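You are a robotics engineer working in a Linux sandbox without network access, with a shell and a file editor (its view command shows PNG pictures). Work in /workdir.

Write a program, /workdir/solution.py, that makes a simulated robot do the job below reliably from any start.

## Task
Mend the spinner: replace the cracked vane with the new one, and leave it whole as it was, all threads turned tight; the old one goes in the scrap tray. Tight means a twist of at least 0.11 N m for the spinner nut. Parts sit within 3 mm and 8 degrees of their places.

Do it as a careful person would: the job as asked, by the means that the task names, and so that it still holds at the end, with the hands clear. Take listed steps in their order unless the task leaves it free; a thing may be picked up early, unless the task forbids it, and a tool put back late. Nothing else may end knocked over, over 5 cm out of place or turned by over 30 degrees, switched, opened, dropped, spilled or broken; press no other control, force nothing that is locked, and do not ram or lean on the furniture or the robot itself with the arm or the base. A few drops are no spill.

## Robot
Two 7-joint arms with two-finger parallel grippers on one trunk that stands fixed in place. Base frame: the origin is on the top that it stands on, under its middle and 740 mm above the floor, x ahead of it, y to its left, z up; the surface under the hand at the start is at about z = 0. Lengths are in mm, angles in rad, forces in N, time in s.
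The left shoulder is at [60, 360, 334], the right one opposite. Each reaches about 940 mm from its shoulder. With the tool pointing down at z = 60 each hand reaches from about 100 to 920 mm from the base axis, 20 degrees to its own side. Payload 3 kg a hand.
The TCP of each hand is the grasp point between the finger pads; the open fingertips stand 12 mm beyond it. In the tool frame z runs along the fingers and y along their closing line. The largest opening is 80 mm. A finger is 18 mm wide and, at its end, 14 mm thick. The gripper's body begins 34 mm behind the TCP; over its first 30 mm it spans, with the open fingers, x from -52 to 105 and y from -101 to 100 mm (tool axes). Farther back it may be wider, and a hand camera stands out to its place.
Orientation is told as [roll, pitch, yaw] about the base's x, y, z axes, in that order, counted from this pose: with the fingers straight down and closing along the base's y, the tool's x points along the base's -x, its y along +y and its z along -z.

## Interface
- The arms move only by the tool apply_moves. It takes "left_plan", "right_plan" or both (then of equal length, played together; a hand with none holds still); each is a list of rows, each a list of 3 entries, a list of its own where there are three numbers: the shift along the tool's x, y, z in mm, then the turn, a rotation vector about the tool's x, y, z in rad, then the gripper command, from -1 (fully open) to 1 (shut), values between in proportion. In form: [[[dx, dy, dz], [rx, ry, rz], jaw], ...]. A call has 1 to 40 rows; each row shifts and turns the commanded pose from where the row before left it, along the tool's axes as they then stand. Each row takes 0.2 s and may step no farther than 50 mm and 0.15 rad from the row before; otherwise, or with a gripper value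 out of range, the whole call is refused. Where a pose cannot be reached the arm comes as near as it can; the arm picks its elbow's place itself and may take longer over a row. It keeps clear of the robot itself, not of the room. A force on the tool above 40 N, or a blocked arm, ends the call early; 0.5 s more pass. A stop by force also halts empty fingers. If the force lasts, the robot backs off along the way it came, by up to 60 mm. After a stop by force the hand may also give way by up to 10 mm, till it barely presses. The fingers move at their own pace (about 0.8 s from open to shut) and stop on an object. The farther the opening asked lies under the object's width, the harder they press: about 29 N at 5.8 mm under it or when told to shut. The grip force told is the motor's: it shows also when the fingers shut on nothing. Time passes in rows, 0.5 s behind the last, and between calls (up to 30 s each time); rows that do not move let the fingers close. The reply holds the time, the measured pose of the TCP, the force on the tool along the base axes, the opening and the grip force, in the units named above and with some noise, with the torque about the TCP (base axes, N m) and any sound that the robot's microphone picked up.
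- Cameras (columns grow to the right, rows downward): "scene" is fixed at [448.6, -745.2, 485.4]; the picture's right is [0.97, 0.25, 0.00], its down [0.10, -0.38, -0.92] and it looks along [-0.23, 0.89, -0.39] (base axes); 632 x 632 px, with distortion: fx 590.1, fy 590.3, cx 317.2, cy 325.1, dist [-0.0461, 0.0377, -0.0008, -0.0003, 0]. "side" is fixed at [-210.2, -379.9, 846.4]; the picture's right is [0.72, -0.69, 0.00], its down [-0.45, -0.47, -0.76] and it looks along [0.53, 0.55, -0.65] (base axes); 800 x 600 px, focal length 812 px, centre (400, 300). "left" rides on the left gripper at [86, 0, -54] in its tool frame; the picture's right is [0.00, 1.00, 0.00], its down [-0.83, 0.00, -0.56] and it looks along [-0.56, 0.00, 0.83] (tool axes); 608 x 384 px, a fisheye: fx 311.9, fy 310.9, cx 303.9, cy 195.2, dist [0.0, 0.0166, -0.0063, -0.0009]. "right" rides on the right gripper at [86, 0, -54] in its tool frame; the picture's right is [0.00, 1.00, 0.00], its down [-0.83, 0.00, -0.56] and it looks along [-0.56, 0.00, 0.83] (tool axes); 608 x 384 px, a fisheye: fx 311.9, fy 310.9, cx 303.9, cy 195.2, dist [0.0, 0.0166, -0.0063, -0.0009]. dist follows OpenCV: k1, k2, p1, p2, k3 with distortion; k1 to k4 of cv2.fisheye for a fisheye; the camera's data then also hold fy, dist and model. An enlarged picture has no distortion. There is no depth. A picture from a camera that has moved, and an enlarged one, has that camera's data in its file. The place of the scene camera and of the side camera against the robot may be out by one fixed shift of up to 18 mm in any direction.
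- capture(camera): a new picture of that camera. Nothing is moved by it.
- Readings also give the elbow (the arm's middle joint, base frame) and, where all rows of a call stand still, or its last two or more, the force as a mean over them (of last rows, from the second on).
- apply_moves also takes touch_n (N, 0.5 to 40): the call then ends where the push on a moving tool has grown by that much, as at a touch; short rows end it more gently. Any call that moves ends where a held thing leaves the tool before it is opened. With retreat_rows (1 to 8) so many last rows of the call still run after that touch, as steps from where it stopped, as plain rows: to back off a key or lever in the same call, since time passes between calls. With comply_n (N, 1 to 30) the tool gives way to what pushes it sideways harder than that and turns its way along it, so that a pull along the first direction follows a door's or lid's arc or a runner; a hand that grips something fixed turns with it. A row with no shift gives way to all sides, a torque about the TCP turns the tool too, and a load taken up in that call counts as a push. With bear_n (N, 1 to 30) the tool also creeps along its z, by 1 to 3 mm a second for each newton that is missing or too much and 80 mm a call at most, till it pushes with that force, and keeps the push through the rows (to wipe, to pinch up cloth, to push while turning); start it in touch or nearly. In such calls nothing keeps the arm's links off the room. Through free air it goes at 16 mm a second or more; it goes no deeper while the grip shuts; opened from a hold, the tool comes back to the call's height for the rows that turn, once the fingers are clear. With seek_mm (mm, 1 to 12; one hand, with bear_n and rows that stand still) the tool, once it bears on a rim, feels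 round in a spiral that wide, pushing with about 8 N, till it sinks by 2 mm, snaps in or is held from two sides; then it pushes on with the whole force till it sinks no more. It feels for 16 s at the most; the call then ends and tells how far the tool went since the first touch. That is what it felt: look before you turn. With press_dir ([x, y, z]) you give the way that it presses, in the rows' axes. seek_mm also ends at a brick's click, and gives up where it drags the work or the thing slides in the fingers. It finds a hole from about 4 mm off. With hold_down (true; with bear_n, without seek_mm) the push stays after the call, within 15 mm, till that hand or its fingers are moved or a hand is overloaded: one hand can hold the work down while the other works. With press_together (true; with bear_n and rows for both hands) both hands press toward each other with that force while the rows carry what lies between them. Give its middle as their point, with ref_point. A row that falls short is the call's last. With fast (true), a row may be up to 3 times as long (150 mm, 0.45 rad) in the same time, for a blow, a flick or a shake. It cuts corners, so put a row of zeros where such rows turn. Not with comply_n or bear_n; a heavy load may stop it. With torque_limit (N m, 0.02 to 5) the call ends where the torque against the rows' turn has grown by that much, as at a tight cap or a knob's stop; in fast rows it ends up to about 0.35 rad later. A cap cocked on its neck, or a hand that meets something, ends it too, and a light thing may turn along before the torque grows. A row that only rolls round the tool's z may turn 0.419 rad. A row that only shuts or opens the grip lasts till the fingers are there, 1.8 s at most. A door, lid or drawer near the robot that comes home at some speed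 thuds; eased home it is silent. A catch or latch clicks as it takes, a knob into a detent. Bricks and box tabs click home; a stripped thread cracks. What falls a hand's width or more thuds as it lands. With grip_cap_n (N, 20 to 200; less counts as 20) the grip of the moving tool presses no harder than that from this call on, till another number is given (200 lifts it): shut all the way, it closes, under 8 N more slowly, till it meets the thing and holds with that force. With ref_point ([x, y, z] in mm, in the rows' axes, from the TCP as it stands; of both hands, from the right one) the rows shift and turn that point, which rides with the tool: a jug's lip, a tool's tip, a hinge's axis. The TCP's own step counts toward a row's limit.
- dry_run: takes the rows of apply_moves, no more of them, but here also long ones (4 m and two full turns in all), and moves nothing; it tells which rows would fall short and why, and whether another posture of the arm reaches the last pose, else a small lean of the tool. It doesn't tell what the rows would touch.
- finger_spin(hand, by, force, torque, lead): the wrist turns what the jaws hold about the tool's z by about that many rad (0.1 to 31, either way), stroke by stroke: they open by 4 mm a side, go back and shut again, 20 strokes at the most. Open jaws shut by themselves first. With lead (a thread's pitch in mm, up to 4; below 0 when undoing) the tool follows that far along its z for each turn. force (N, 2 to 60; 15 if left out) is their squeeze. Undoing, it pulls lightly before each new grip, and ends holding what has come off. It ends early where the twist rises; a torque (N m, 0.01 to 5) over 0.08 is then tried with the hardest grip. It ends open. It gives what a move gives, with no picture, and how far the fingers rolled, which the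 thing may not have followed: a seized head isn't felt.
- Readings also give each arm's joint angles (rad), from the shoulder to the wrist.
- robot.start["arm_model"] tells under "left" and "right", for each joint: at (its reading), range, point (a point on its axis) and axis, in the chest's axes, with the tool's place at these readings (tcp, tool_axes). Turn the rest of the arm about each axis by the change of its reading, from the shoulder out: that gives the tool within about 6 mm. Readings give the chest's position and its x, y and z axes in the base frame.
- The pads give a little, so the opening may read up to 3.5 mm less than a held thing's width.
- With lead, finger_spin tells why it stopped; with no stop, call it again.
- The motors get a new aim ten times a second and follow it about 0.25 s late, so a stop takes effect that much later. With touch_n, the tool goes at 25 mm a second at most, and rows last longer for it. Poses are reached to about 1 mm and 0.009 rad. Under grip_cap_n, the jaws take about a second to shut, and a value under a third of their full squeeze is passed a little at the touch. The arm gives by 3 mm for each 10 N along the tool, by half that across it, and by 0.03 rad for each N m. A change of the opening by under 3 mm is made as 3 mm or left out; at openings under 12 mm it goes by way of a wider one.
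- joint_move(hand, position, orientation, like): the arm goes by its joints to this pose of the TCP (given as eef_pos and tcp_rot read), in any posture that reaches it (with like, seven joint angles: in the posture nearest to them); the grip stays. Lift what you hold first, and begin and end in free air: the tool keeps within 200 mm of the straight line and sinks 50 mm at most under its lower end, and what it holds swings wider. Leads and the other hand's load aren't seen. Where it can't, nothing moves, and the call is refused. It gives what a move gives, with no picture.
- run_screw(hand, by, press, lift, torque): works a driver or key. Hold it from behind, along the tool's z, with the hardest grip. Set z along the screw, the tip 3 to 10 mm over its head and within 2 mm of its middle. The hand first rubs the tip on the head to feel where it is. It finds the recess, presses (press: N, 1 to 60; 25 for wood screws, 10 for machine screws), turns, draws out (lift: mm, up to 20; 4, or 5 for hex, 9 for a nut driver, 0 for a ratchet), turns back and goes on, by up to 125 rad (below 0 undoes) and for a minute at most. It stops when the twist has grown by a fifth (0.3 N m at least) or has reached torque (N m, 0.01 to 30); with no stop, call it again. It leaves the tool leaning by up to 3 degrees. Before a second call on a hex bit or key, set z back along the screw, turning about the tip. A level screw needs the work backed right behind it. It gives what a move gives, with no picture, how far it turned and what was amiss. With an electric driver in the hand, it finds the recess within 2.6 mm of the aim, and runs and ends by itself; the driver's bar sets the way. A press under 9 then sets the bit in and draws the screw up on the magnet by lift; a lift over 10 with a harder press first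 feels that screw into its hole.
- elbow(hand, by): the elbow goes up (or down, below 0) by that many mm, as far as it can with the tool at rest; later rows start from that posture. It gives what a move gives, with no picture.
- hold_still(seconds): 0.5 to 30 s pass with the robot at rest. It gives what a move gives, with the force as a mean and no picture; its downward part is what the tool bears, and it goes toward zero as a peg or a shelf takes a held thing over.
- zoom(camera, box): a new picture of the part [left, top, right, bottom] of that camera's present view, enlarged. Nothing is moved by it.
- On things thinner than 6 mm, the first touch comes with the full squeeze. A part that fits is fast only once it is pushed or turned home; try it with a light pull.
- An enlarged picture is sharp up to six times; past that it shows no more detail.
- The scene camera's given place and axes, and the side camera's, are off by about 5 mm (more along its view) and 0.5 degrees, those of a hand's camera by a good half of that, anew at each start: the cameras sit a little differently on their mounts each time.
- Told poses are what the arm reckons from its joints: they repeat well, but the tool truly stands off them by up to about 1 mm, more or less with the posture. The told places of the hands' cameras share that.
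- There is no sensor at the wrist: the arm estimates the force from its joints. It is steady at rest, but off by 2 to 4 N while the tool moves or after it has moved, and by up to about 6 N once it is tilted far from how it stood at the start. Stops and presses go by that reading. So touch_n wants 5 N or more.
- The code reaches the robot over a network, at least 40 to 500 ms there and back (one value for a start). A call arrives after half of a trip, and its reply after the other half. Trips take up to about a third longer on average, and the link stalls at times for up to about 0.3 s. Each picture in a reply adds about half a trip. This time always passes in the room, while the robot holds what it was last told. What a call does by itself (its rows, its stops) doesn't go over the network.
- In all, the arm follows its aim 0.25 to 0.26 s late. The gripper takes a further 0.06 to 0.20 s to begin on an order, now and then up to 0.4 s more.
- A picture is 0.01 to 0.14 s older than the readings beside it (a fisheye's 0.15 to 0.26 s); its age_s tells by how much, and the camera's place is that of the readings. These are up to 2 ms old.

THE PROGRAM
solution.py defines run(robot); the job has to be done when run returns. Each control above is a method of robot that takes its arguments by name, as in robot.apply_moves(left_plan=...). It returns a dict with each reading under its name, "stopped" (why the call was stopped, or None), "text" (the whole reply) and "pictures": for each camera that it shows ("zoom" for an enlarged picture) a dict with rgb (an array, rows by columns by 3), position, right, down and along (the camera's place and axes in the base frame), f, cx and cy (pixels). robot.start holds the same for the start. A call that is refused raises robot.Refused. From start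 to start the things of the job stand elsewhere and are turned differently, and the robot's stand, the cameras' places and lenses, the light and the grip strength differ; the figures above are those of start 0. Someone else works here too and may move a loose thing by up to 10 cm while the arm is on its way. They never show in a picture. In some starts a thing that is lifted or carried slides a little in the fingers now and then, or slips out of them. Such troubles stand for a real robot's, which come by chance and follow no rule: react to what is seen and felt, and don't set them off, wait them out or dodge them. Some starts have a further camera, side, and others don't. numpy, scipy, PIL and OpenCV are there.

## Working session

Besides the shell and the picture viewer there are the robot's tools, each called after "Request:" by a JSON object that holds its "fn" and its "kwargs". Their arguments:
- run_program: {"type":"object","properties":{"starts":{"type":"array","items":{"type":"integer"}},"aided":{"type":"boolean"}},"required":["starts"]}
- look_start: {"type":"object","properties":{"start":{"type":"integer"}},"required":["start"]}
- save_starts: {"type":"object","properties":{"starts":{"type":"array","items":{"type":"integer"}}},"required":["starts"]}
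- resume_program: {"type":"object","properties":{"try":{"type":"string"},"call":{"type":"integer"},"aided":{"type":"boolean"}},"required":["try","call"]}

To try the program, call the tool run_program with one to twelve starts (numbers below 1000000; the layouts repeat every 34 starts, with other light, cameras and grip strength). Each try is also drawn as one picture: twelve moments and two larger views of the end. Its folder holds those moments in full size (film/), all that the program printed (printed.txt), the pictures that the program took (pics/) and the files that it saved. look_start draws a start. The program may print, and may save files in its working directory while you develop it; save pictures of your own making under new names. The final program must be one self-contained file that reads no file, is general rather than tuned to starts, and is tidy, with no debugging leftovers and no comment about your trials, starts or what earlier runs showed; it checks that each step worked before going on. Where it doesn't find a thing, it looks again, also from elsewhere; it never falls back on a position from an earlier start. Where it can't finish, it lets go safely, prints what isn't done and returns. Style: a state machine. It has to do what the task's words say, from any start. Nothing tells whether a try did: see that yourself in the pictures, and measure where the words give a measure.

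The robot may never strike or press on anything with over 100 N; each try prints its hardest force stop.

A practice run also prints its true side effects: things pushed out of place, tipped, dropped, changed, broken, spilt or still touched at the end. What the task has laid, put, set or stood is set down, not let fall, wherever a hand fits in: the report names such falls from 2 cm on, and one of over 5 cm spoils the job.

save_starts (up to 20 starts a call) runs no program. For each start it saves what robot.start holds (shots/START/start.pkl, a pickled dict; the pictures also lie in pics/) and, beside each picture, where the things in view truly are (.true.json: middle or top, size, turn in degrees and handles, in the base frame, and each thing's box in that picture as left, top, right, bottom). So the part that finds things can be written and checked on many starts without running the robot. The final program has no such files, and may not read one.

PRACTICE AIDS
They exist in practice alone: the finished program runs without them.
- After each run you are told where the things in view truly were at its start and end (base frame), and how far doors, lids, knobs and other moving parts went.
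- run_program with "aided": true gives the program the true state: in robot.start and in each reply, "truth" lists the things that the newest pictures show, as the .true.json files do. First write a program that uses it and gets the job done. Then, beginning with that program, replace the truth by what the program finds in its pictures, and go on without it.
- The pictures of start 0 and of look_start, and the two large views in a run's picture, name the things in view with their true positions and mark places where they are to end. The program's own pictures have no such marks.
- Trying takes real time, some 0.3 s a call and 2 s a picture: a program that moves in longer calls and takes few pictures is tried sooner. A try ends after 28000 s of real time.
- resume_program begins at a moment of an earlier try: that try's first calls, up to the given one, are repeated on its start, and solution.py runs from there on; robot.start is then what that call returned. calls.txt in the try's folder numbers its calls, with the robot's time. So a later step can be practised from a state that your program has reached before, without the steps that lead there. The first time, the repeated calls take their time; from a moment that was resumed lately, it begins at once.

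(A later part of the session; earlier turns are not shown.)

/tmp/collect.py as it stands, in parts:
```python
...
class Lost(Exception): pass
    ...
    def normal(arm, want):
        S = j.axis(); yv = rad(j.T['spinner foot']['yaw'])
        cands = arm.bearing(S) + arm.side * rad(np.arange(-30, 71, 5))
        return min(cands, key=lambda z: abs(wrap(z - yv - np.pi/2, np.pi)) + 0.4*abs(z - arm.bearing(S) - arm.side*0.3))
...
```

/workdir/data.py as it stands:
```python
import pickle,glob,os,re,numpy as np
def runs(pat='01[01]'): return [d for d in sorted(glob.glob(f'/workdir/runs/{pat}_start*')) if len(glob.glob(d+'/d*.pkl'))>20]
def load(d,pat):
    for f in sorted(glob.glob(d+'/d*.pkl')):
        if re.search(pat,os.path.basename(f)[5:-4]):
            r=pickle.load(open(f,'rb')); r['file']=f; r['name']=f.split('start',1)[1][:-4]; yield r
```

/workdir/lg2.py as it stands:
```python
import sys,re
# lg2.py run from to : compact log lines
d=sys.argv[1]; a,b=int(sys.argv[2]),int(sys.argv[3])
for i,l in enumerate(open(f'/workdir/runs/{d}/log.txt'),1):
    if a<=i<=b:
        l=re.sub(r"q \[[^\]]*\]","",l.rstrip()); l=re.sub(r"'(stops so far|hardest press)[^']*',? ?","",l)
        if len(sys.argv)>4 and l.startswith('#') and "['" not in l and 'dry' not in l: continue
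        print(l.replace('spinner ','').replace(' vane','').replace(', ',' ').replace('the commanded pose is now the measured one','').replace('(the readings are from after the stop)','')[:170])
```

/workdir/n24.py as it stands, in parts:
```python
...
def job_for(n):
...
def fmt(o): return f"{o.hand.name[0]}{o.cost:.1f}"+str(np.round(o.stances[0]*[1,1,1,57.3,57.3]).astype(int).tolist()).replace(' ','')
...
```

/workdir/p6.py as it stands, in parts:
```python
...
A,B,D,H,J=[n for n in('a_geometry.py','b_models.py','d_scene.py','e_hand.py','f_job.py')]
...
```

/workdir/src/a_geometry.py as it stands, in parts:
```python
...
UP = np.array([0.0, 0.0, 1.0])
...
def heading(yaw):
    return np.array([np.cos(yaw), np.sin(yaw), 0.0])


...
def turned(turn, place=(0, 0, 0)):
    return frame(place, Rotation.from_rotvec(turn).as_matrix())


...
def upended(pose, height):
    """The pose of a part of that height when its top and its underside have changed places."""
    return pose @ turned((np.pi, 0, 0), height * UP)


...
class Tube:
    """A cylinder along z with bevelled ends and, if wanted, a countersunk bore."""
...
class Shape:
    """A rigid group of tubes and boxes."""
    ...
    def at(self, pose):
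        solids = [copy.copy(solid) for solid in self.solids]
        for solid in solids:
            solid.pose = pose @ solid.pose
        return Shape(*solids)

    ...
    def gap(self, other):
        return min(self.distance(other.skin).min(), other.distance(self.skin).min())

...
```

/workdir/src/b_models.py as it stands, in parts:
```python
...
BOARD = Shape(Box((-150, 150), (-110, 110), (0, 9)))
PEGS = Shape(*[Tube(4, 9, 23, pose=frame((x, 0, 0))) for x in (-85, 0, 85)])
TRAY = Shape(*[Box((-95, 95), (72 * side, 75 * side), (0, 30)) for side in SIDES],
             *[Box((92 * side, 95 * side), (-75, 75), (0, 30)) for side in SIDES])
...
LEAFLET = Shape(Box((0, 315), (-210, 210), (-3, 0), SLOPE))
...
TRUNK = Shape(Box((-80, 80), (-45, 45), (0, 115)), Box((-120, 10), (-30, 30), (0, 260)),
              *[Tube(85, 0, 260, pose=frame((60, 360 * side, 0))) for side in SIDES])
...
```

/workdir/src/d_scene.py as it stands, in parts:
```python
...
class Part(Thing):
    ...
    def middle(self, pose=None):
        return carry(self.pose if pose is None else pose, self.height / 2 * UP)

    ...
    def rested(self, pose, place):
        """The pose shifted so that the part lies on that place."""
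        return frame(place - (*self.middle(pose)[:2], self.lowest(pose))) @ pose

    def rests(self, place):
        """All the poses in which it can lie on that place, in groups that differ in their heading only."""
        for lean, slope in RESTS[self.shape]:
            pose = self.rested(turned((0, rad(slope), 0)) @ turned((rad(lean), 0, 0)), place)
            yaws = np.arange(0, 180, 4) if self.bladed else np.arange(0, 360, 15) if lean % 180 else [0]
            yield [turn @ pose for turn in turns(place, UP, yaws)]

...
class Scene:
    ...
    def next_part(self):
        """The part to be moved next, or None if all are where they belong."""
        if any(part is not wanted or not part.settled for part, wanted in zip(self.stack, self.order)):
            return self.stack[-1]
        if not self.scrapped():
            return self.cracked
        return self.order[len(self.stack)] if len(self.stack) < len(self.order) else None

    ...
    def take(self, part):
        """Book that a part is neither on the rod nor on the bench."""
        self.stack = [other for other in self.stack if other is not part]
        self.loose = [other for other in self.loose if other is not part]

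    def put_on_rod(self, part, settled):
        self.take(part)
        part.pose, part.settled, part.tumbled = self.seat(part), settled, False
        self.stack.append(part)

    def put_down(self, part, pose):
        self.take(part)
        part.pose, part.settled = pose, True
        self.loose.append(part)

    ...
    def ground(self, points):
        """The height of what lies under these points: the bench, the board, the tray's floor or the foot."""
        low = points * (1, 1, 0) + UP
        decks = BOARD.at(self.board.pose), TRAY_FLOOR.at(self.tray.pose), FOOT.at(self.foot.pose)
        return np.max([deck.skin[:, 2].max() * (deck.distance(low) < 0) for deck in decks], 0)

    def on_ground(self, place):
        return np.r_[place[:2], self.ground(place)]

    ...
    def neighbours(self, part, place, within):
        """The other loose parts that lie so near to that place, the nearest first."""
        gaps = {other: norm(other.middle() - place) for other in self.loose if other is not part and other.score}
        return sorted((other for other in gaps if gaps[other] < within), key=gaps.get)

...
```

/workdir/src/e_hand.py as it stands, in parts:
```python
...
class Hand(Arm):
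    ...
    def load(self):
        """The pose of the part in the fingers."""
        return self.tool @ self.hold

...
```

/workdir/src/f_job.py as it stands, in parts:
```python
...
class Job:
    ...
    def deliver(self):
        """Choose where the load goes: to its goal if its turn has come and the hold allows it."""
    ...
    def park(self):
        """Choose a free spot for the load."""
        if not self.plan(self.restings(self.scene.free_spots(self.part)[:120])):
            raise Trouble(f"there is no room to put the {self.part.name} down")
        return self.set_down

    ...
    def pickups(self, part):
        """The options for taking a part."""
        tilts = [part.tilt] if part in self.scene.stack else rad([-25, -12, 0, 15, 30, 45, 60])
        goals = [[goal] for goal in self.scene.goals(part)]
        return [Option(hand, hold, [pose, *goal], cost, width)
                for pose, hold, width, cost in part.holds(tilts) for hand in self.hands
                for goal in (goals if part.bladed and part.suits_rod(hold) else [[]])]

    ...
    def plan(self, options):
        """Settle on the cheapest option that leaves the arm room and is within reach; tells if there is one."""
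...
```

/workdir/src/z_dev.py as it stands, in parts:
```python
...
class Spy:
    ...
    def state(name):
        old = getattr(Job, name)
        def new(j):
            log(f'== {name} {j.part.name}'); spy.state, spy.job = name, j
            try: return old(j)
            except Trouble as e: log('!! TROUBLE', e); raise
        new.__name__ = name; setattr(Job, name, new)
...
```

```bash
cd /workdir && awk '/#267 /,/#460 /' runs/018_start54/log.txt | grep -v "^#" | grep -v "lower True\|== lift\|== park\|== grasp\|== set_down" | sed 's/spinner //; s/ vane//g; s/, / /g' | cut -c1-130 | head -60; cat runs/018_start54/printed.txt | tail -5
```

```text
   @268 locate new [249.6 453.9 18.2] y81.3 t89.8 ERR [0.3 -0.1 -1.7] true tilt 90 score 0.61 sh [0.7 0.83 0.74]
      >> new [268 451 46 -99 90]
   plan ('left' 16.6 [[451 454 53 80 -35]])
      >> new [450 450 65 -19 25]
   @274 inspect new False [449.0 442.2 47.3] y164.5 t25.3 ERR [0.5 0.6 0.4] true tilt 25 hold [33.0 0.0 25.7] sh [0.18]
      >> new [450 450 33 -19 25]
      >> new [448 438 29 -19 0]
   @279 locate new [449.2 439.9 9.4] y160.8 t0.2 ERR [1.2 1.9 0.4] -0.2 score 0.67 sh [0.23 0.29 0.77]
== approach new
   plan ('left' 7.0 [[449 440 47 61 0]])
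   @285 locate new [449.4 439.2 8.1] y160.8 t0.2 ERR [1.4 1.2 -0.9] -0.2 score 0.67 sh [0.18 0.18 0.78]
   @288 locate new [449.4 439.1 8.2] y160.8 t0.1 ERR [1.4 1.1 -0.8] -0.2 score 0.54 sh [0.63 0.83 0.64]
      >> new [448 437 65 -19 0]
   plan ('left' 5.5 [[525 425 38 -40 0]])
      >> new [524 426 56 -120 0]
   @294 inspect new True [525.1 424.7 34.9] y60.1 t0.7 ERR [1.1 -1.3 -1.1] 0.1 hold [-0.5 -0.1 38.4] sh [0.84]
      >> new [524 425 24 -120 0]
      >> new [524 425 20 -120 0]
   @299 locate new [524.6 423.7 -0.7] y59.9 t0.2 ERR [0.6 -1.3 -0.7] -0.1 score 0.60 sh [0.2 0.23 0.69]
== approach new
   plan ('left' 6.1 [[524 424 38 -40 0]])
   @303 locate new [524.7 424.0 -0.7] y59.9 t0.2 ERR [0.7 -1.0 -0.7] -0.1 score 0.58 sh [0.2 0.23 0.69]
   @306 locate new [524.7 424.2 -0.6] y59.9 t0.3 ERR [0.7 -0.8 -0.6] -0.1 score 0.49 sh [0.58 0.82 0.59]
      >> new [523 424 65 -119 0]
   plan ('left' 5.5 [[525 425 38 -40 0]])
      >> new [525 425 55 -119 0]
   @312 inspect new True [526.2 425.0 34.8] y60.8 t0.6 ERR [1.2 -0.0 -0.2] -0.2 hold [-1.1 -0.2 38.5] sh [0.81]
      >> new [525 426 24 -119 0]
      >> new [525 426 20 -119 0]
   @317 locate new [526.0 424.1 -0.5] y60.8 t0.2 ERR [1.0 -1.9 -0.5] -0.2 score 0.58 sh [0.18 0.22 0.7]
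== approach new
   plan ('left' 6.3 [[526 424 38 -49 0]])
   @321 locate new [525.6 424.2 -0.4] y60.8 t0.2 ERR [0.6 -1.8 -0.4] -0.2 score 0.57 sh [0.18 0.22 0.68]
   @324 locate new [525.6 424.2 -0.6] y60.8 t0.3 ERR [0.6 -1.8 -0.6] -0.2 score 0.46 sh [0.54 0.84 0.55]
      >> new [524 425 65 -119 1]
   plan ('left' 5.5 [[525 425 38 -40 0]])
      >> new [524 426 55 -110 0]
   @332 inspect new True [524.4 424.9 34.7] y69.9 t0.6 ERR [0.4 -1.1 -0.3] -0.1 hold [-0.2 -0.2 38.5] sh [0.81]
      >> new [523 426 24 -110 0]
      >> new [523 426 20 -110 0]
   @337 locate new [524.1 424.6 -0.6] y69.9 t0.3 ERR [1.1 -1.4 -0.6] -0.1 score 0.57 sh [0.16 0.2 0.68]
== approach new
   plan ('left' 6.3 [[524 425 38 -40 0]])
   @341 locate new [524.1 424.7 -0.5] y69.8 t0.3 ERR [1.1 -1.3 -0.5] -0.2 score 0.58 sh [0.15 0.2 0.68]
   @344 locate new [524.2 424.8 -0.9] y69.8 t0.3 ERR [1.2 -1.2 -0.9] -0.2 score 0.45 sh [0.53 0.84 0.54]
      >> new [523 426 66 -110 1]
   plan ('left' 5.5 [[525 425 38 -40 0]])
      >> new [525 425 56 -110 0]
   @352 inspect new True [525.6 424.0 35.3] y69.6 t0.3 ERR [0.6 -1.0 -0.7] -0.4 hold [-1.1 0.0 38.3] sh [0.86]
      >> new [525 425 24 -110 0]
      >> new [525 425 20 -110 0]
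   @357 locate new [525.8 423.2 -0.7] y69.7 t0.3 ERR [0.8 -1.8 -0.7] -0.3 score 0.60 sh [0.23 0.15 0.68]
== approach new
   plan ('left' 6.3 [[525 424 38 -40 0]])
   @361 locate new [525.9 423.3 -0.6] y69.7 t0.3 ERR [0.9 -1.7 -0.6] -0.3 score 0.60 sh [0.16 0.2 0.68]
   @366 locate new [525.8 423.4 -0.9] y69.7 t0.3 ERR [0.8 -1.6 -0.9] -0.3 score 0.46 sh [0.52 0.87 0.53]
      >> new [524 424 65 -110 0]
   plan ('left' 5.5 [[525 425 38 -40 0]])
      >> new [525 425 54 -110 0]
   @372 inspect new True [526.0 424.3 33.9] y70.0 t0.4 ERR [1.0 -0.7 -1.1] -0.0 hold [-0.9 -0.2 38.7] sh [0.85]
approach: the right arm fell short
approach: the right arm fell short
approach: the right arm fell short
set_down: the new vane met something on its way down
Not done: the new vane is not in its place; the spacer is not in its place; the green vane is not in its place; the washer is not in its place; the nut is not screwed tight
```

```bash
cd /workdir && for s in 47 50 53 57; do echo "=========== $s"; grep -v "^#" runs/018_start$s/log.txt | sed 's/spinner //; s/ vane//g; s/, / /g' | cut -c1-135 | grep -B9 -m1 "no hand can"; done; cat n25.py
```

```text
=========== 47
      >> nut [422 85 12 2 89]
!! TROUBLE the nut slipped out of the fingers
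== recover nut
      >> nut [446 86 12 2 90]
== search nut
   @291 candidates nut [[446 85 7] [440 211 7] [180 207 7]] sh [0.39]
   @292 locate nut [447.1 78.3 12.6] y2.1 t89.9 ERR [0.9 -0.7 0.6] true tilt 90 score 0.52 sh [0.44 0.4 0.67]
== approach nut
   plan None
!! TROUBLE no hand can get at the nut
=========== 50
== search new
   plan ('left' 0.3 [[355 310 290 0 34]])
   @157 candidates new [[471 294 20] [411 292 20]] sh [0.66]
   @158 locate new [479.7 313.7 9.3] y1.5 t89.8 ERR [0.2 -2.3 -0.6] true tilt 90 score 0.56 sh [0.4 0.11 0.73]
== read new
   plan ('left' 29.9 [[480 294 73 2 0]])
   @161 locate new [480.4 314.9 9.1] y1.3 t89.9 ERR [0.8 -1.1 -0.8] true tilt 90 score 0.52 sh [0.27 0.21 0.75]
== approach new
   plan None
!! TROUBLE no hand can get at the new
=========== 53
INJECT slip washer 20 of 28
      >> thrust washer [204 102 5 -84 0]
!! TROUBLE the washer slipped out of the fingers
== recover washer
== search washer
   @216 candidates washer [[205 103 4] [301 53 4] [97 19 4] [357 163 4] [183 161 4]] sh [0.67]
   @217 locate washer [204.6 103.3 2.5] y-0.1 t2.7 ERR [0.6 1.3 2.0] score 0.61 sh [0.29 0.3 0.71]
== approach green
   plan None
!! TROUBLE no hand can get at the green
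=========== 57
      >> new [186 22 242 -107 0]
      >> new [185 22 241 -107 1]
      >> new [185 22 119 -107 0]
      >> new [185 22 116 -107 0]
   lower True
== verify new
   @175 skew new 0.1 sh [0.71 0.86]
== approach spacer
   plan None
!! TROUBLE no hand can get at the spacer
from n24 import *
j=job_for(18); sc=j.scene; sc.stack=[sc.red]; j.part=p=sc.new
for o in sorted(j.pickups(p),key=lambda o:o.cost)[:4]:
    st=o.stances[-1]; body=(gripper(31.5)+HAND_BODY).at(tool_pose(st))
    print(np.round(st*[1,1,1,57.3,57.3]),round(o.cost,1),'trunk',body.gap(TRUNK).round(),o.hand.forearm(st).gap(TRUNK).round(),'all',j.room(o,st,sc.obstacles(p,True)).round())
for d,idx,k in [('016_start21',181,'green')]:
    j=job_for(int(d[9:]))
    for i,h,v,T in pics('runs/'+d):
        if i==(idx or 220):
            sc=j.scene=scene_at(T); p=j.part=getattr(sc,k); t=T['truth'][NAMES[k][0]]; sc.take(p); sc.loose.append(p)
            if idx: sc.lose(p,np.array(t['centre'],float)); sc.identify(p,v,p.rests(sc.on_ground(np.array(t['centre'],float))))
            t0=time.time(); opts=j.pickups(p); ok=j.plan(opts)
            print(d,k,t['centre'],round(p.score,2),p.middle().round(),len(opts),f'{time.time()-t0:.1f}s',ok and (fmt(j.option),j.option.width,inv(j.option.hold)[:3,3].round().tolist(),round(j.room(j.option,j.option.stance,sc.obstacles(p)),1)))
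            if ok:
                h=j.hand; o=j.option; h.hold,h.width,p.pose,h.part=o.hold,o.width,o.pose,p; h.tilt=o.stance[4]; sc.take(p); st=j.deliver()
                if st==j.park: st=j.park()
                print('    ->',st.__name__,fmt(j.option),'lean',np.degrees(np.arccos(j.option.pose[2,2])).round(),p.middle(j.option.pose).round())
            break
print('rod',sc.foot.place,[(q.name,q.middle().round()) for q in sc.loose])
seen=set()
for o in sorted(opts,key=lambda o:o.cost):
    if o.cost==np.inf or abs(o.stance[4])>.6: continue
    body=(gripper(o.width+PLAY)+HAND_BODY).at(tool_pose(o.stance)); f=o.hand.forearm(o.stance); M=MAST.at(sc.foot.pose)
    r=[(body.skin[:,2]-sc.ground(body.skin)).min(),body.gap(M),f.gap(M),body.gap(sc.nut.shape.at(sc.nut.pose))]
    if min(r)>-12: print(fmt(o),o.width,np.round(r))
print(j.plan([o for o in (setattr(j,'part',sc.nut) or j.pickups(sc.nut))]),fmt(j.option))
```

```bash
cd /workdir && cat n24.py nt.py; for s in 53 57; do grep -n "INJECT\|TROUBLE\|plan " runs/018_start$s/log.txt | cut -c1-120 | head -24; done
```

```text
from nt import *
from n18 import scene_at
import sys,json
class Mock:
    class Refused(Exception): pass
    def __init__(s,start): s.start=start
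def job_for(n):
    start=pickle.load(open(f'shots/{n}/start.pkl','rb')); T={}
    for f in glob.glob(f'shots/{n}/pics/*.true.json'):
        for t in json.load(open(f))['things']:
            nm=t['name']
            if nm=='scrap': t=dict(t,centre=t['top'],tilt=0); nm='scrap tray'
            elif nm=='scrap tray': continue
            if nm=='vane spacer' and abs(t['centre'][2]-89)<2.5: continue
            T[nm]=t
    j=Job(Mock(start)); sc=j.scene=scene_at(dict(truth=T))
    sc.stack=[sc.red,sc.cracked,sc.spacer,sc.green,sc.washer,sc.nut]
    for p in sc.stack: p.pose=sc.foot.pose@frame(p.seat*UP)
    if not sc.board.score: sc.board.pose=frame(sc.new.place*(1,1,0),sc.new.pose[:3,:3])@turned(np.pi/2*UP); sc.board.score=1
    for h in j.hands: h.reaches=lambda s:True; h.rest=lambda:None
    return j
def fmt(o): return f"{o.hand.name[0]}{o.cost:.1f}"+str(np.round(o.stances[0]*[1,1,1,57.3,57.3]).astype(int).tolist()).replace(' ','')
def topview(sc,extra=()):
    im=np.full((380,520,3),255,np.uint8); px=lambda p:np.int32(np.c_[290-p[:,1]/2,370-p[:,0]/2])
    for sh,col in [(TRUNK,(200,200,200)),(LEAFLET.at(sc.leaflet.pose),(200,200,200)),(BOARD.at(sc.board.pose),(120,200,220)),(TRAY.at(sc.tray.pose),(90,90,90)),(FOOT.at(sc.foot.pose),(120,120,120)),(VANE.at(sc.foot.pose),(0,0,255))]+[(p.shape.at(p.pose),{BLUE:(255,0,0),GREEN:(0,160,0),BRASS:(0,180,220),BLACK:(0,0,0),WHITE:(255,0,255)}[p.hue]) for p in sc.loose]+list(extra):
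        for s in sh.solids: cv2.fillConvexPoly(im,cv2.convexHull(px(carry(s.pose,s.skin))),col)
    return im
if __name__=='__main__':
    ims=[]
    for n in sys.argv[1:]:
        j=job_for(n); sc=j.scene; out=[]; t0=time.time()
        for _ in range(11):
            p=j.part=sc.next_part()
            if p is None: break
            if p is sc.new: ims.append(label(topview(sc),n))
            if not j.plan(j.pickups(p)): out.append('NOPICK '+p.name); break
            h=j.hand; o=j.option; h.hold,h.width,p.pose,h.part=o.hold,o.width,o.pose,p; h.tilt=o.stances[0][4]; sc.take(p); s=p.name[:3]+' '+f"{h.name[0]}{o.cost:.1f}"
            st=j.deliver()
            if st==j.park: st=j.park()
            if st==j.fit: sc.put_on_rod(p,True); s+=f'>{j.option.cost:.1f}'
            else: sc.put_down(p,j.option.pose); s+='>'+fmt(j.option)[1:]
            h.part=None; out.append(s)
        print(n,f'{time.time()-t0:.0f}s',' '.join(out))
    sheet(ims,4,400)
import glob as _g
for _f in sorted(_g.glob('/workdir/src/[a-f]_*.py')): exec(compile(open(_f).read(),_f,'exec'))
from data import *
import time
np.set_printoptions(suppress=True,linewidth=200)
def bgr(v,gamma=.7): return np.ascontiguousarray((255*(v.pic['rgb'][:,:,::-1]/255.)**gamma).astype(np.uint8))
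def draw(v,pts,col=(0,0,255),im=None,r=16):
    im=bgr(v) if im is None else im
    for u in np.clip(v.pixels(pts),-1e4,1e4): cv2.circle(im,(int(u[0]*16),int(u[1]*16)),r,col,-1,cv2.LINE_AA,4)
    return im
def sheet(ims,cols,w,out='/workdir/my/s1.png'):
    rows=[]
    for i in range(0,len(ims),cols):
        r=[cv2.resize(x,(w,int(x.shape[0]*w/x.shape[1])),interpolation=cv2.INTER_AREA) for x in ims[i:i+cols]]
        row=np.zeros((max(x.shape[0] for x in r),w*cols,3),np.uint8)
        for k,x in enumerate(r): row[:x.shape[0],k*w:k*w+w]=x
        rows.append(row)
    cv2.imwrite(out,np.vstack(rows))
def label(im,t,s=.8): cv2.putText(im,t,(4,int(26*s)),0,s,(0,0,255),2 if s>.6 else 1); return im
def masked(v):
    im=bgr(v); c,_=cv2.findContours(np.uint8(v.clear<1),cv2.RETR_LIST,cv2.CHAIN_APPROX_NONE); cv2.drawContours(im,c,-1,(0,255,255),1); return im
def show(v,shape,pose,im=None,r=14): return draw(v,carry(pose,v.outline(shape,pose)[0]),im=masked(v) if im is None else im,r=r)
NAMES=dict(nut=('spinner nut',14),washer=('thrust washer',9),green=('green vane',40),spacer=('vane spacer',14),cracked=('cracked vane',40),new=('new vane',40),red=('red vane',40),foot=('spinner foot',216),board=('vane board',24),tray=('scrap tray',8),leaflet=('spinner leaflet',266))
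def truth(r,part):
    t=r['truth'][NAMES[part][0]]; p=turned(rad(t['yaw'])*UP,np.array(t['centre'])-NAMES[part][1]/2*UP)
    if part in('board','leaflet'): p=p@turned([0,0,np.pi/2])
    return p@frame([-96,0,0]) if part=='leaflet' else p
class Fake:
    def __init__(s,d):
        s.start=pickle.load(open(f"/workdir/shots/{int(d.split('start')[1])}/start.pkl",'rb'))
    def capture(s,camera): return dict(pictures={camera:s.pic})
    def zoom(s,camera,box): return dict(pictures={'zoom':s.pic})
_H={}
def hands(d):
    if d not in _H:
        f=Fake(d); _H[d]={}
        for r in load(d,'^start'):
            h=_H[d][r['arm']]=Hand(f,r['arm']); f.pic=r['pic']; h.calibrate()
    return _H[d]
def handat(r):
    h=hands(os.path.dirname(r['file']))[r['arm']]; h.robot.pic=r['pic']; h.part=None
    e=Rotation.from_matrix(r['R']*[-1,1,-1]).as_euler('xyz')
    h.adopt(dict(h.reply,**{h.name+'_eef_pos':r['p'],h.name+'_tcp_rot':e,h.name+'_opening':r['opening']})); return h
def view(r): return handat(r).look()
def err(p,T,per=np.pi): return [*(p-T)[:2,3],np.degrees(wrap(yaw_of(p)-yaw_of(T),per))]
def record(d):
    out=[]
    with open(d+'/rec.pkl','rb') as f:
        while True:
            try: n,kw,r=pickle.load(f)
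            except (EOFError,pickle.UnpicklingError): return out
            r['pictures']={k:dict(p,rgb=cv2.imdecode(p['rgb'],1)) for k,p in r['pictures'].items()}; out.append((n,kw,r))
class End(Exception): pass
class Replay:
    class Refused(Exception): pass
    def __init__(s,d): s.rec=record(d); s.start=s.rec[0][2]; s.i=0
    def __getattr__(s,name):
        def call(**kw):
            s.i+=1
            if s.i>=len(s.rec): raise End('out of record')
            n,k,r=s.rec[s.i]
            if n!=name: raise End(f'diverged at {s.i}: {name} for {n}')
            return r
        return call
def truths(rec,upto=None):
    T={}
    for n,k,r in rec[:upto]:
        for t in r.get('truth',[]):
            nm=t['name']
            if nm=='scrap': t=dict(t,centre=t['top'],tilt=0); nm='scrap tray'
            elif nm=='scrap tray': continue
            if nm=='vane spacer' and abs(t['centre'][2]-89)<2.5: continue
            T[nm]=t
    return dict(truth=T)
def pics(d):
    """(index, hand, view, truth) of every picture of a recorded run"""
    rp=Replay(d); f=Fake.__new__(Fake); f.start=rp.start; H={n:Hand(f,n) for n in('left','right')}
    for i,(n,kw,r) in enumerate(rp.rec):
        for h in H.values():
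            if h.name+'_eef_pos' in r: h.adopt(r)
        if n in('capture','zoom'):
            h=H[kw['camera']]; f.pic=list(r['pictures'].values())[0]
            if not h.calibrated: h.calibrate(); continue
            yield i,h,h.picture(),truths(rp.rec,i+1)
22:   plan ('left', 0.1, [[310, -7, 214, -100, 0]])
61:   plan ('left', 2.9, [[199, -125, 14, -180, 1]])
75:   plan ('left', 0.1, [[311, -6, 203, -100, 0]])
89:   plan ('left', 4.9, [[200, 75, 13, -40, 0]])
106:   plan ('right', 1.2, [[314, -4, 191, 30, 45], [314, -4, 191, 30, 45]])
121:   plan ('right', 6.0, [[250, 127, 41, 80, 45]])
123:INJECT slip green vane 7 of 15
126:!! TROUBLE the green vane slipped out of the fingers
134:   plan ('right', 0.5, [[313, -5, 152, 30, 45]])
148:   plan ('right', 7.5, [[501, -327, 16, -60, 45]])
162:   plan ('right', 0.7, [[313, -5, 137, 20, 45], [352, -233, 45, 6, 45]])
176:   plan ('right', 0.2, [[352, -233, 45, 20, 45]])
197:   plan ('left', 1.6, [[317, 277, 50, -19, 45], [314, -6, 137, -10, 45]])
212:   plan ('left', 0.9, [[314, -6, 137, -10, 45]])
237:   plan ('right', 1.8, [[502, -325, 16, -60, 45]])
252:   plan ('right', 0.5, [[313, -4, 152, 39, 45]])
272:   plan ('right', 60.3, [[156, -32, 98, 60, 0]])
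276:   plan None
279:   plan ('left', 0.1, [[201, -126, 13, -60, 0]])
293:   plan ('left', 3.9, [[200, -200, 13, -180, 0]])
307:   plan None
310:   plan ('right', 0.3, [[200, 73, 13, 200, 0]])
326:   plan ('right', 2.7, [[200, 125, 13, 100, 0]])
328:INJECT slip washer 20 of 28
21:   plan ('right', 0.4, [[186, 24, 214, 120, 0]])
59:   plan ('right', 5.2, [[375, -51, 15, 60, 0]])
61:INJECT slip nut 9 of 16
64:!! TROUBLE the nut slipped out of the fingers
72:   plan ('right', 0.5, [[185, 23, 203, 120, 0]])
87:   plan ('right', 6.7, [[525, -275, 13, 0, 0]])
103:   plan ('left', 0.8, [[186, 20, 191, -47, 45], [186, 20, 191, -47, 45]])
118:   plan ('left', 2.7, [[327, 99, 41, -20, 45]])
132:   plan ('left', 0.1, [[186, 20, 152, -60, 45]])
147:   plan ('left', 4.8, [[227, 200, 16, 0, 45]])
149:INJECT slip spacer 3 of 18
152:!! TROUBLE the spacer slipped out of the fingers
167:   plan ('right', 3.0, [[186, 22, 137, 4, 45], [355, -212, 45, 50, 45]])
181:   plan ('right', 0.5, [[355, -212, 45, 40, 45]])
201:   plan ('left', 1.3, [[310, 352, 50, -8, 45], [187, 22, 137, -27, 45]])
216:   plan ('left', 0.6, [[187, 22, 137, -27, 45]])
239:   plan ('left', 0.9, [[186, 21, 137, -42, 45], [186, 21, 137, -46, 45]])
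251:   plan ('left', 0.1, [[186, 21, 137, -46, 45]])
282:   plan None
283:!! TROUBLE no hand can get at the spacer
288:   plan ('right', 0.1, [[136, 49, 290, 90, 10]])
300:   plan None
301:!! TROUBLE no hand can get at the spacer
306:   plan ('right', 0.1, [[178, 63, 290, 120, 10]])
```

```bash
cd /workdir && python3 lg2.py 018_start53 120 133; python3 lg2.py 018_start53 262 278 s;  python3 lg2.py 018_start57 147 162; python3 lg2.py 018_start57 282 345 s | cut -c1-140; cat n18.py | head -30
```

```text
== park green
   plan ('right' 6.0 [[250 127 41 80 45]])
== set_down green
INJECT slip green 7 of 15
#77 164.2 r [250.5 127.4 254.4] [-0.002 0.785 1.393] F [0.6 -2.9 2.1] M -0.07 o 29.5  ['heard: thud thud']
      >> green [156 -33 20 -30 180]
!! TROUBLE the green slipped out of the fingers
== recover green
#78 165.6 r [250.5 127.3 254.4] [-0.002 0.785 1.393] F [0.7 -2.8 2.3] M -0.08 o 32.5 
#79 166.4 r [250.5 127.3 254.4] [-0.002 0.785 1.393] F [0.7 -2.9 2.2] M -0.07 o 32.5 
== search green
   @80 candidates green [[156 -35 20] [102 -7 20]] sh [0.45]
   @81 locate green [155.7 -32.6 38.6] y-29.9 t179.8 ERR [-0.4 0.3 -1.4] true tilt 180 score 0.62 sh [0.14 0.12 0.73]
== approach spacer
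      >> spacer [312 -6 230 -70 0]
      >> spacer [312 -6 145 -70 0]
      >> spacer [312 -6 143 -70 0]
   lower True
== read green
   plan ('right' 60.3 [[156 -32 98 60 0]])
   @177 locate green [156.6 -31.3 39.5] y-29.9 t179.9 ERR [0.6 1.7 -0.5] true tilt 180 score 0.66 sh [0.17 0.15 0.75]
== approach green
   plan None
   plan ('left' 4.8 [[227 200 16 0 45]])
== set_down spacer
INJECT slip spacer 3 of 18
#92 189.3 l [199.5 79.7 289.6] [-0.005 0.787 -0.698] F [0.2 1.0 -0.6] M 0.19 o 25.7  ['heard: thud']
      >> spacer [135 144 12 -174 75]
!! TROUBLE the spacer slipped out of the fingers
== recover spacer
#93 190.6 l [199.5 79.7 289.6] [-0.005 0.787 -0.7] F [0.3 1.0 -0.5] M 0.22 o 28.9 
      >> spacer [135 141 9 -175 90]
#94 191.4 l [199.5 79.7 289.6] [-0.005 0.787 -0.7] F [0.2 1.0 -0.5] M 0.19 o 28.9 
== search spacer
   @95 candidates spacer [[130 141 7] [92 -31 7] [168 251 7] [250 -67 7] [146 -49 7]] sh [0.61]
   @96 locate spacer [133.9 132.7 8.9] y5.0 t89.5 ERR [-1.7 -1.4 -0.0] true tilt 90 score 0.40 sh [0.58 0.6 0.67]
   @97 locate spacer [83.1 -29.4 8.7] y-15.0 t90.0 ERR [-50.1 -163.7 -0.3] true tilt 90 score 0.00 sh [0.0 0.0 0.0]
   @98 locate spacer [171.6 255.4 17.8] y90.9 t89.1 ERR [29.6 114.3 8.9] true tilt 90 score 0.00 sh [0.19 0.22 0.35]
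   @99 locate spacer [235.5 -77.3 8.7] y-75.0 t90.0 ERR [107.2 -216.5 -0.3] true tilt 90 score 0.00 sh [0.0 0.0 0.01]
   plan None
!! TROUBLE no hand can get at the spacer
== recover spacer
== search spacer
   plan ('right' 0.1 [[136 49 290 90 10]])
   @185 candidates spacer [[134 145 7] [256 91 7] [172 263 7] [-16 289 7] [92 -25 7]] sh [0.58]
   @186 locate spacer [134.4 134.1 10.0] y4.7 t89.3 ERR [-1.2 0.1 1.1] true tilt 90 score 0.43 sh [0.7 0.65 0.58]
   @187 locate spacer [258.8 87.5 8.9] y44.9 t89.9 ERR [118.9 -48.5 -0.1] true tilt 90 score 0.23 sh [0.27 0.25 0.51]
   @188 locate spacer [171.4 261.6 18.5] y77.6 t96.2 ERR [29.4 120.3 8.8] true tilt 90 score 0.25 sh [0.34 0.34 0.12]
   @189 locate spacer [-9.5 276.2 8.9] y-0.5 t89.8 ERR [-144.4 142.2 -0.1] true tilt 90 score 0.00 sh [0.1 0.07 0.08]
   @190 locate spacer [83.8 -23.0 8.7] y-15.0 t90.0 ERR [-49.4 -157.2 -0.3] true tilt 90 score 0.00 sh [0.0 0.0 -0.04]
== approach spacer
#191 dry right right hand would fall short: row 2 3 (row 2: the arm would meet the other arm; short by 41.0 mm and 0.0 rad; another posture 
#192 dry right right hand would fall short: row 3 4 5 (row 3: the arm would meet the other arm; short by 14.0 mm and 0.244 rad; another post
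#193 dry right right hand would fall short: row 3 4 5 (row 3: the arm would meet the other arm; short by 20.0 mm and 0.349 rad; another post
   plan None
!! TROUBLE no hand can get at the spacer
== recover spacer
== search spacer
   plan ('right' 0.1 [[178 63 290 120 10]])
   @198 candidates spacer [[132 143 7] [170 261 7] [0 283 7] [-18 293 7] [94 -27 7]] sh [0.49]
   @199 locate spacer [134.0 133.4 10.3] y6.4 t89.2 ERR [-1.8 -0.6 1.3] true tilt 90 score 0.40 sh [0.71 0.74 0.55]
   @200 locate spacer [173.4 262.0 18.0] y87.1 t87.6 ERR [31.4 121.3 9.3] true tilt 90 score 0.00 sh [0.26 0.21 0.22]
   @201 locate spacer [-14.0 271.2 8.8] y-50.4 t90.5 ERR [-143.6 134.7 -0.3] true tilt 90 score 0.00 sh [0.13 0.13 -0.02]
   @202 locate spacer [-30.1 292.4 8.8] y-50.5 t91.1 ERR [-159.7 155.8 -0.4] true tilt 90 score 0.00 sh [0.13 0.17 0.02]
   @203 locate spacer [86.0 -25.9 8.7] y0.0 t90.0 ERR [-49.0 -159.9 -0.3] true tilt 90 score 0.00 sh [0.0 0.0 -0.02]
== approach spacer
#204 dry right right hand would fall short: row 2 3 (row 2: the arm would meet the other arm; short by 47.0 mm and 0.0 rad; another posture 
#205 dry right right hand would fall short: row 2 3 4 (row 2: the arm would meet the other arm; short by 15.0 mm and 0.192 rad; another post
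#206 dry right right hand would fall short: row 4 5 6 (row 4: the arm would meet the other arm; short by 18.0 mm and 0.401 rad; another post
   plan None
!! TROUBLE no hand can get at the spacer
== recover spacer
== search spacer
   plan ('right' 0.2 [[93 60 290 60 10]])
   @211 candidates spacer [[136 142 7] [174 258 7] [-8 286 7] [-18 304 7] [172 296 7]] sh [0.53]
   @212 locate spacer [134.9 134.5 9.4] y4.7 t89.3 ERR [-0.7 0.4 0.5] true tilt 90 score 0.47 sh [0.7 0.69 0.64]
== approach spacer
#213 dry right right hand would fall short: row 3 4 (row 3: the arm would meet the other arm; short by 40.0 mm and 0.0 rad; another posture 
#214 dry right right hand would fall short: row 4 5 6 (row 4: the arm would meet the other arm; short by 15.0 mm and 0.349 rad; another post
#215 dry right right hand would fall short: row 2 3 4 (row 2: the arm would meet the other arm; short by 30.0 mm and 0.349 rad; another post
   plan None
!! TROUBLE no hand can get at the spacer
== recover spacer
== search spacer
   plan ('left' 0.2 [[276 19 290 -30 34]])
   @222 candidates spacer [[132 138 19] [122 -4 19] [98 -30 19]] sh [0.59]
   @223 locate spacer [134.4 131.5 9.2] y4.4 t88.4 ERR [-1.1 -2.5 0.4] true tilt 90 score 0.38 sh [0.56 0.58 0.57]
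   @224 locate spacer [122.4 -7.8 8.3] y1.5 t88.6 ERR [-12.8 -141.8 -0.6] true tilt 90 score 0.00 sh [0.35 0.25 0.28]
   @225 locate spacer [88.8 -30.1 8.7] y15.0 t90.0 ERR [-48.0 -164.3 -0.3] true tilt 90 score 0.00 sh [0.0 0.0 -0.0]
from nt import *
import sys,re
KEY={'nut':'nut','washer':'washer','green vane':'green','spacer':'spacer','cracked vane':'cracked','new vane':'new','red vane':'red'}
def scene_at(r):
    sc=Scene(); sc.stack=[]; sc.loose=[]
    for k in('leaflet','board','tray','foot'):
        if NAMES[k][0] in r['truth']: o=getattr(sc,k); o.pose=truth(r,k); o.pose[2,3]=0; o.score=1
    for k in('red','cracked','new','spacer','green','washer','nut'):
        if NAMES[k][0] not in r['truth']: continue
        p=getattr(sc,k); p.pose=truth(r,k); p.score=1; p.t=r['truth'][NAMES[k][0]]
        if sc.over_rod(p.place) and abs(p.place[2]-p.seat)<7: sc.stack.append(p)
        elif -5<p.place[2]<15: sc.loose.append(p)
    return sc
if __name__=='__main__':
  rng=np.random.default_rng(0); R={}
  for d in sorted(glob.glob('runs/014_start*'))[int(sys.argv[1])::2]:
    what={}; st=''
    for l in open(d+'/log.txt'):
        if l.startswith('=='): st=l.split()[1]
        m=re.match(r'\s+@(\d+) (locate|match) (.*?) (\[|none)',l)
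        if m: what.setdefault(int(m[1]),[]).append((st,m[2],m[3]))
    S=Scene()
    for i,h,v,T in pics(d):
        for st,kind,name in what.get(i,[]):
            if st=='survey':
                k={'leaflet':'leaflet','vane board':'board','spinner':'foot','scrap tray':'tray','new vane':'new'}[name]; o=getattr(S,k); tt=truth(T,k)
                if k=='new':
                    c=o.candidates(S.masked(v,o),S.on_ground(S.board.place),170); R.setdefault('survey new',[]).append([len(c),norm((c[0]-tt[:3,3])[:2]),0,0]); continue
                S.seek(o,v,BENCH_MIDDLE,400)
                R.setdefault('survey '+k,[]).append([o.score,*err(o.pose,tt)]); continue
```

```bash
cd /workdir && for d in runs/01[0-8]_start*; do awk -v d=$d '/INJECT/{inj=NR} /^#/{pp=p; p=$0} /TROUBLE.*slipped|left the tool/{ if (NR-inj>5 && NR-last>4) {print d; print "   " substr(pp,1,90); print "   " substr(p,1,200)}; last=NR }' $d/log.txt; done 2>/dev/null | sed 's/, / /g; s/q \[[^]]*\]//; s/F \[[^]]*\]//' | cut -c1-170 | head -70
```

```text
runs/011_start5
   #62 115.8 l lift [205.3 32.1 272.3] [-0.002 0.784 -0.377]  M -0.08 
   #64 118.8 l over [406.9 375.9 290.5] [0.002 0.789 0.321]  M -0.05 o 0.0 25.9  ['heard: thud' 'stopped in row 12 (left hand): the held t
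runs/014_start5
   #232 375.8 r [539.7 -269.8 13.4] [0.0 -0.002 1.046]  M 0.09 o 25.3
   #233 378.1 r [539.9 -270.5 58.1] [0.0 -0.002 1.046]  M -0.08 o 0.0  ['stopped in row 4 (right hand): the held thing left the tool; the co
runs/014_start6
   #87 179.4 l [201.2 69.1 247.2] [0.005 0.791 -0.976]  M -0.18 o 17.2
   #89 186.3 l [501.5 350.9 50.6] [0.002 0.784 0.868]  M 0.17 o 0.0  ['stopped in row 24 (left hand): the held thing left the tool; the command
runs/014_start6
   #174 307.7 l [402.1 390.5 49.8] [0.002 0.786 0.181]  M 0.22 o 20.5 q 
   #175 309.6 l [402.0 390.5 86.5] [0.002 0.783 0.181]  M 0.11 o 0.0  ['stopped in row 4 (left hand): the held thing left the tool; the command
runs/014_start7
   #225 362.6 r [540.4 -270.1 58.3] [0.0 -0.005 1.045]  M -0.12 o 24.4
   #227 365.7 r [417.7 -125.4 290.4] [0.0 0.0 1.43]  M -0.01 o 0.0  ['heard: thud' 'stopped in row 11 (right hand): the held thing left the t
runs/016_start23
   #313 572.8 r [303.1 26.4 15.6] [-0.002 0.261 0.524]  M 0.23 o 24.3 
   #314 574.5 r [302.9 26.5 40.6] [-0.002 0.261 0.524]  M 0.03 o 0.0  ['hardest press of base trunk or arm so far: 44 N' 'stops so far: 10' 
runs/018_start54
   #242 492.0 r [269.8 451.2 24.4] [-0.002 0.239 -1.775]  M 0.01 o 39.8
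   #243 493.8 r [268.6 451.4 49.3] [0.0 0.241 -1.775]  M -0.01 o 7.6  ['stopped in row 3 (right hand): the held thing left the tool; the comman
```

```bash
cd /workdir && cp -r src old/src5 && grep -h "match leaflet" runs/018_*/log.txt | sed 's/.*ERR//' | awk 'NR%3==0 || 1' | cut -c1-50 | paste - - - | head -14
cat > n26.py <<'E'
# Monte-Carlo: can a dropped part be picked up?  n26.py seed count
from n24 import *
import collections
def setup(n):
    j=job_for(n); sc=j.scene; states=[]
    for _ in range(11):
        p=j.part=sc.next_part()
        if p is None: break
        a=p.place.copy(); j.plan(j.pickups(p)); h=j.hand; o=j.option; h.hold,h.width,p.pose,h.part=o.hold,o.width,o.pose,p; h.tilt=o.stances[0][4]; sc.take(p)
        st=j.deliver()
        if st==j.park: st=j.park()
        states.append((p.name,a,j.option.pose[:3,3].copy(),[q.name for q in sc.stack],[(q.name,q.pose.copy()) for q in sc.loose]))
        sc.put_on_rod(p,True) if st==j.fit else sc.put_down(p,j.option.pose)
        h.part=None
    return states
def restore(j,state):
    sc=j.scene; P={p.name:p for p in sc.order+[sc.cracked]}
    sc.stack=[P[n] for n in state[3]]; sc.loose=[P[n] for n,_ in state[4]]
    for n,pose in state[4]: P[n].pose=pose; P[n].score=1
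    return P[state[0]]
def sample(j,state,rng):
    sc=j.scene; p=restore(j,state); a,b=state[1][:2],state[2][:2]; u=(b-a)/norm(b-a); at=a+rng.random()*(b-a)
    hard=TRUNK+LEAFLET.at(sc.leaflet.pose)+TRAY.at(sc.tray.pose)+PEGS.at(sc.board.pose)+Shape(Tube(11,0,200)).at(sc.foot.pose)
    for q in sc.loose: hard=hard+q.shape.at(q.pose)
    for _ in range(200):
        groups=list(p.rests(np.zeros(3))); lying=rng.random()<.55
        pose=(groups[rng.choice([1,2,3])] if p.bladed else groups[2 if p is sc.nut else 1]) if lying else groups[0]
        pose=pose[rng.integers(len(pose))]; kind='lying' if lying else 'up'
        if not lying and rng.random()<.2: pose=upended(pose,p.height); kind='down'
        if lying and p is sc.washer and rng.random()<.8: continue
        place=np.r_[at+u*25+rng.normal(0,45 if p.bladed else 30,2),0]
        put=lambda pl,pose: p.rested(pose,sc.on_ground(pl))
        def free(pose):
            sh=p.shape.at(pose); return sh.gap(hard)>0 and (sh.skin[:,2]>=sc.ground(sh.skin)-.01).all()
        if not free(put(place,pose)): continue
        if lying and not p.bladed:
            ang=np.arctan2(u[1],u[0])+rng.normal(0,.8); pose=turned(ang*UP)@turned((0,0,np.pi/2))@turned((np.pi/2,0,0))@turned((0,0,0)); pose=turned((ang-np.pi/2-np.arctan2(pose[1,2],pose[0,2]))*UP)@pose
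            if not free(put(place,pose)): continue
            for k in range(int(rng.exponential(100)/2)):
                nx=place+2*heading(ang)
                if sc.ground(nx)>sc.ground(place) or not free(put(nx,pose)): kind='stuck'; break
                place=nx
        return p,put(place,pose),kind
    return None,None,None
if __name__=='__main__':
    try: S=pickle.load(open('my/mc.pkl','rb'))
    except FileNotFoundError:
        S=[]; rng=np.random.default_rng(0)
        for n in range(24):
            st=setup(n); j=job_for(n)
            for k in range(20):
                s=st[rng.integers(len(st))]; p,pose,kind=sample(j,s,rng)
                if p: S.append((n,s,pose,kind))
        pickle.dump(S,open('my/mc.pkl','wb')); print(len(S)); sys.exit()
    part=int(sys.argv[1]); only=[int(x) for x in sys.argv[2].split(',')] if len(sys.argv)>2 else None
    C=collections.Counter(); bad=[]; J={}; t0=time.time(); hi=[]
    for i,(n,s,pose,kind) in enumerate(S):
        if (only and i not in only) or (not only and i%2!=part): continue
        j=J[n]=J.get(n) or job_for(n); sc=j.scene; p=restore(j,s); sc.put_down(p,pose); p.score=1; key=('vane' if p.bladed else p.name)+' '+kind
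        C[key]+=1; ok=None
        for j.part in [p]+sc.neighbours(p,p.middle(),130):
            if j.plan(j.pickups(j.part)):
                if j.part is p: ok=j.option; break
                sc.take(j.part)
                j.part=p
                if j.plan(j.pickups(p)): ok=j.option; break
        if not ok: C[key+' FAIL']+=1; bad.append(i)
        elif ok.cost>45: hi.append(i)
        if only: print(i,n,key,p.middle().round(),ok and fmt(ok))
    print(sorted(C.items()),f'{time.time()-t0:.0f}s'); print('bad',','.join(map(str,bad))); print('hi',len(hi))
E
rm -f my/mc.pkl; time python3 n26.py
```

```text
 [0.0, -4.3, 0.0] -0.3 score 0.18 sh [0.21, 0.12, 	 [-0.7, -3.9, 0.0] -0.1 score 0.27 sh [0.15, 0.2, 	 [-1.1, -7.1, 0.0] -0.0 score 0.22 sh [0.11, 0.21,
 [-1.5, -5.6, 0.0] 0.1 score 0.30 sh [0.07, 0.14, 	 [0.8, -2.9, 0.0] -0.3 score 0.15 sh [0.14, 0.21, 	 [0.6, -3.3, 0.0] -0.2 score 0.24 sh [0.24, 0.1, 0
 [-239.8, -137.4, 0.0] -7.9 score 0.00 sh [0.42, 0	 [-2.9, -2.4, 0.0] -0.4 score 0.26 sh [0.25, 0.15,	 [2.4, -5.2, 0.0] -0.4 score 0.19 sh [0.08, 0.24, 
 [3.0, -4.7, 0.0] -0.3 score 0.28 sh [0.14, 0.23, 	 [-249.5, 140.8, 0.0] 6.1 score 0.00 sh [0.32, 0.1	 [-361.6, -76.4, 0.0] -9.3 score 0.00 sh [0.25, 0.
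 [2.5, -5.8, 0.0] -0.0 score 0.19 sh [0.06, 0.06, 	 [2.0, -5.2, 0.0] 0.1 score 0.26 sh [0.25, 0.05, 0	 [1.7, -6.1, 0.0] 0.2 score 0.20 sh [0.13, 0.04, 0
 [3.0, -3.8, 0.0] -0.7 score 0.19 sh [0.19, 0.21, 	 [-0.4, -5.1, 0.0] -0.5 score 0.19 sh [0.01, 0.25,	 [-0.9, -5.0, 0.0] -0.5 score 0.29 sh [0.28, 0.05,
 [-1.5, -2.2, 0.0] 0.1 score 0.19 sh [0.15, 0.06, 	 [-1.9, -1.9, 0.0] 0.2 score 0.30 sh [0.23, 0.14, 	 [1.6, -4.4, 0.0] 0.4 score 0.17 sh [0.08, 0.1, 0.
 [1.6, -4.4, 0.0] 0.4 score 0.26 sh [0.14, 0.21, 0	 [3.5, -4.1, 0.0] 0.3 score 0.17 sh [0.05, 0.02, 0	 [2.9, -4.4, 0.0] 0.3 score 0.28 sh [0.29, 0.16, 0
480
real	4m16.467s
user	4m14.531s
sys	0m0.174s
```

```bash
cd /workdir && export OMP_NUM_THREADS=1 OPENBLAS_NUM_THREADS=1; (python3 n26.py 0 > my/mc0.txt &  python3 n26.py 1 > my/mc1.txt; wait); cat my/mc0.txt my/mc1.txt
```

```text
[('nut down', 7), ('nut down FAIL', 3), ('nut lying', 15), ('nut lying FAIL', 2), ('nut stuck', 19), ('nut stuck FAIL', 17), ('nut up', 17), ('nut up FAIL', 4), ('spacer down', 4), ('spacer lying', 9), ('spacer lying FAIL', 2), ('spacer stuck', 8), ('spacer stuck FAIL', 5), ('spacer up', 13), ('spacer up FAIL', 1), ('vane down', 8), ('vane down FAIL', 3), ('vane lying', 45), ('vane lying FAIL', 5), ('vane up', 43), ('vane up FAIL', 10), ('washer down', 11), ('washer down FAIL', 3), ('washer lying', 3), ('washer lying FAIL', 1), ('washer stuck', 6), ('washer stuck FAIL', 5), ('washer up', 32), ('washer up FAIL', 9)] 245s
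bad 2,34,44,52,64,66,70,72,80,86,90,92,94,98,100,102,110,112,118,120,134,142,146,148,152,166,170,172,174,176,178,182,184,186,188,190,198,222,234,258,260,262,266,274,280,288,290,298,306,308,320,324,332,346,352,376,382,384,386,390,424,430,436,440,454,456,464,466,468,476
hi 4
[('nut down', 5), ('nut down FAIL', 1), ('nut lying', 17), ('nut lying FAIL', 3), ('nut stuck', 13), ('nut stuck FAIL', 12), ('nut up', 15), ('nut up FAIL', 5), ('spacer down', 7), ('spacer down FAIL', 2), ('spacer lying', 12), ('spacer lying FAIL', 5), ('spacer stuck', 13), ('spacer stuck FAIL', 7), ('spacer up', 13), ('spacer up FAIL', 3), ('vane down', 5), ('vane down FAIL', 1), ('vane lying', 59), ('vane lying FAIL', 5), ('vane up', 33), ('vane up FAIL', 4), ('washer down', 8), ('washer down FAIL', 2), ('washer lying', 7), ('washer lying FAIL', 4), ('washer stuck', 3), ('washer stuck FAIL', 2), ('washer up', 30), ('washer up FAIL', 7)] 246s
bad 3,11,13,35,39,47,51,53,57,61,63,71,73,83,103,105,109,119,135,139,141,143,145,147,155,163,179,181,193,207,215,223,225,253,271,273,287,295,299,301,305,307,309,311,315,317,323,327,331,353,361,371,381,385,389,399,407,413,419,441,445,455,459
hi 3
```

```bash
cd /workdir && cat > n27.py <<'E'
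from n26 import *
S=pickle.load(open('my/mc.pkl','rb')); bad=[int(x) for f in ('my/mc0.txt','my/mc1.txt') for l in open(f) if l.startswith('bad') for x in l.split()[1].split(',')]
J={}; C=collections.defaultdict(list); T=collections.Counter()
for i,(n,s,pose,kind) in enumerate(S):
    j=J[n]=J.get(n) or job_for(n); sc=j.scene; p=restore(j,s); sh=p.shape.at(pose); m=p.middle(pose); r=norm((m-sc.foot.place)[:2])
    g=dict(leaflet=sh.gap(LEAFLET.at(sc.leaflet.pose)),tray=sh.gap(TRAY.at(sc.tray.pose)),trunk=sh.gap(TRUNK)-30,pegs=sh.gap(PEGS.at(sc.board.pose)))
    if sc.ground(m)==0: g['board']=sh.gap(BOARD.at(sc.board.pose))
    k='r<40' if r<40 else 'r<60' if r<60 else 'r<80' if r<80 else min(g,key=g.get) if min(g.values())<15 else 'r<130' if r<130 else 'free'
    T[k]+=1
    if i in bad: C[k].append(f'{i}{p.name[0]}{kind[0]}')
for k in T: print(k,len(C[k]),'/',T[k],' '.join(C[k][:22]))
E
python3 n27.py
```

```text
r<130 12 / 85 63wl 143su 155sl 198nl 225nu 266nd 287gl 299sl 324wu 352nu 413nl 424wd
r<80 16 / 29 66ns 71sl 80ns 86gu 109ns 112ns 142ss 166wd 170nd 182gu 234cl 288nu 311ns 327ss 384ns 436nu
r<60 42 / 92 2nl 13wu 34gu 35ns 39ns 52nl 53gu 57ss 92sl 98ws 100gl 103ss 105gu 134wu 141ss 147gu 163ns 179wd 184wu 186gu 188ss 223wl
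r<40 34 / 44 3cu 11nu 44nu 51su 61nu 64ns 70cu 73ns 102wu 110ss 139nu 148gu 172wd 178ws 181wu 207gd 222wu 258gu 262nl 274nu 280nd 301nl
free 4 / 140 47sl 119wl 193wd 320sl
pegs 1 / 8 323ws
tray 8 / 46 118ns 120ns 135ns 146ns 152ns 260ns 298wu 371ns
board 6 / 18 83ns 90ss 145ss 271su 307ss 382wl
trunk 2 / 8 94ws 176nd
leaflet 8 / 10 72ws 174ns 190wu 215ss 253ns 385sd 455sl 459ns
```

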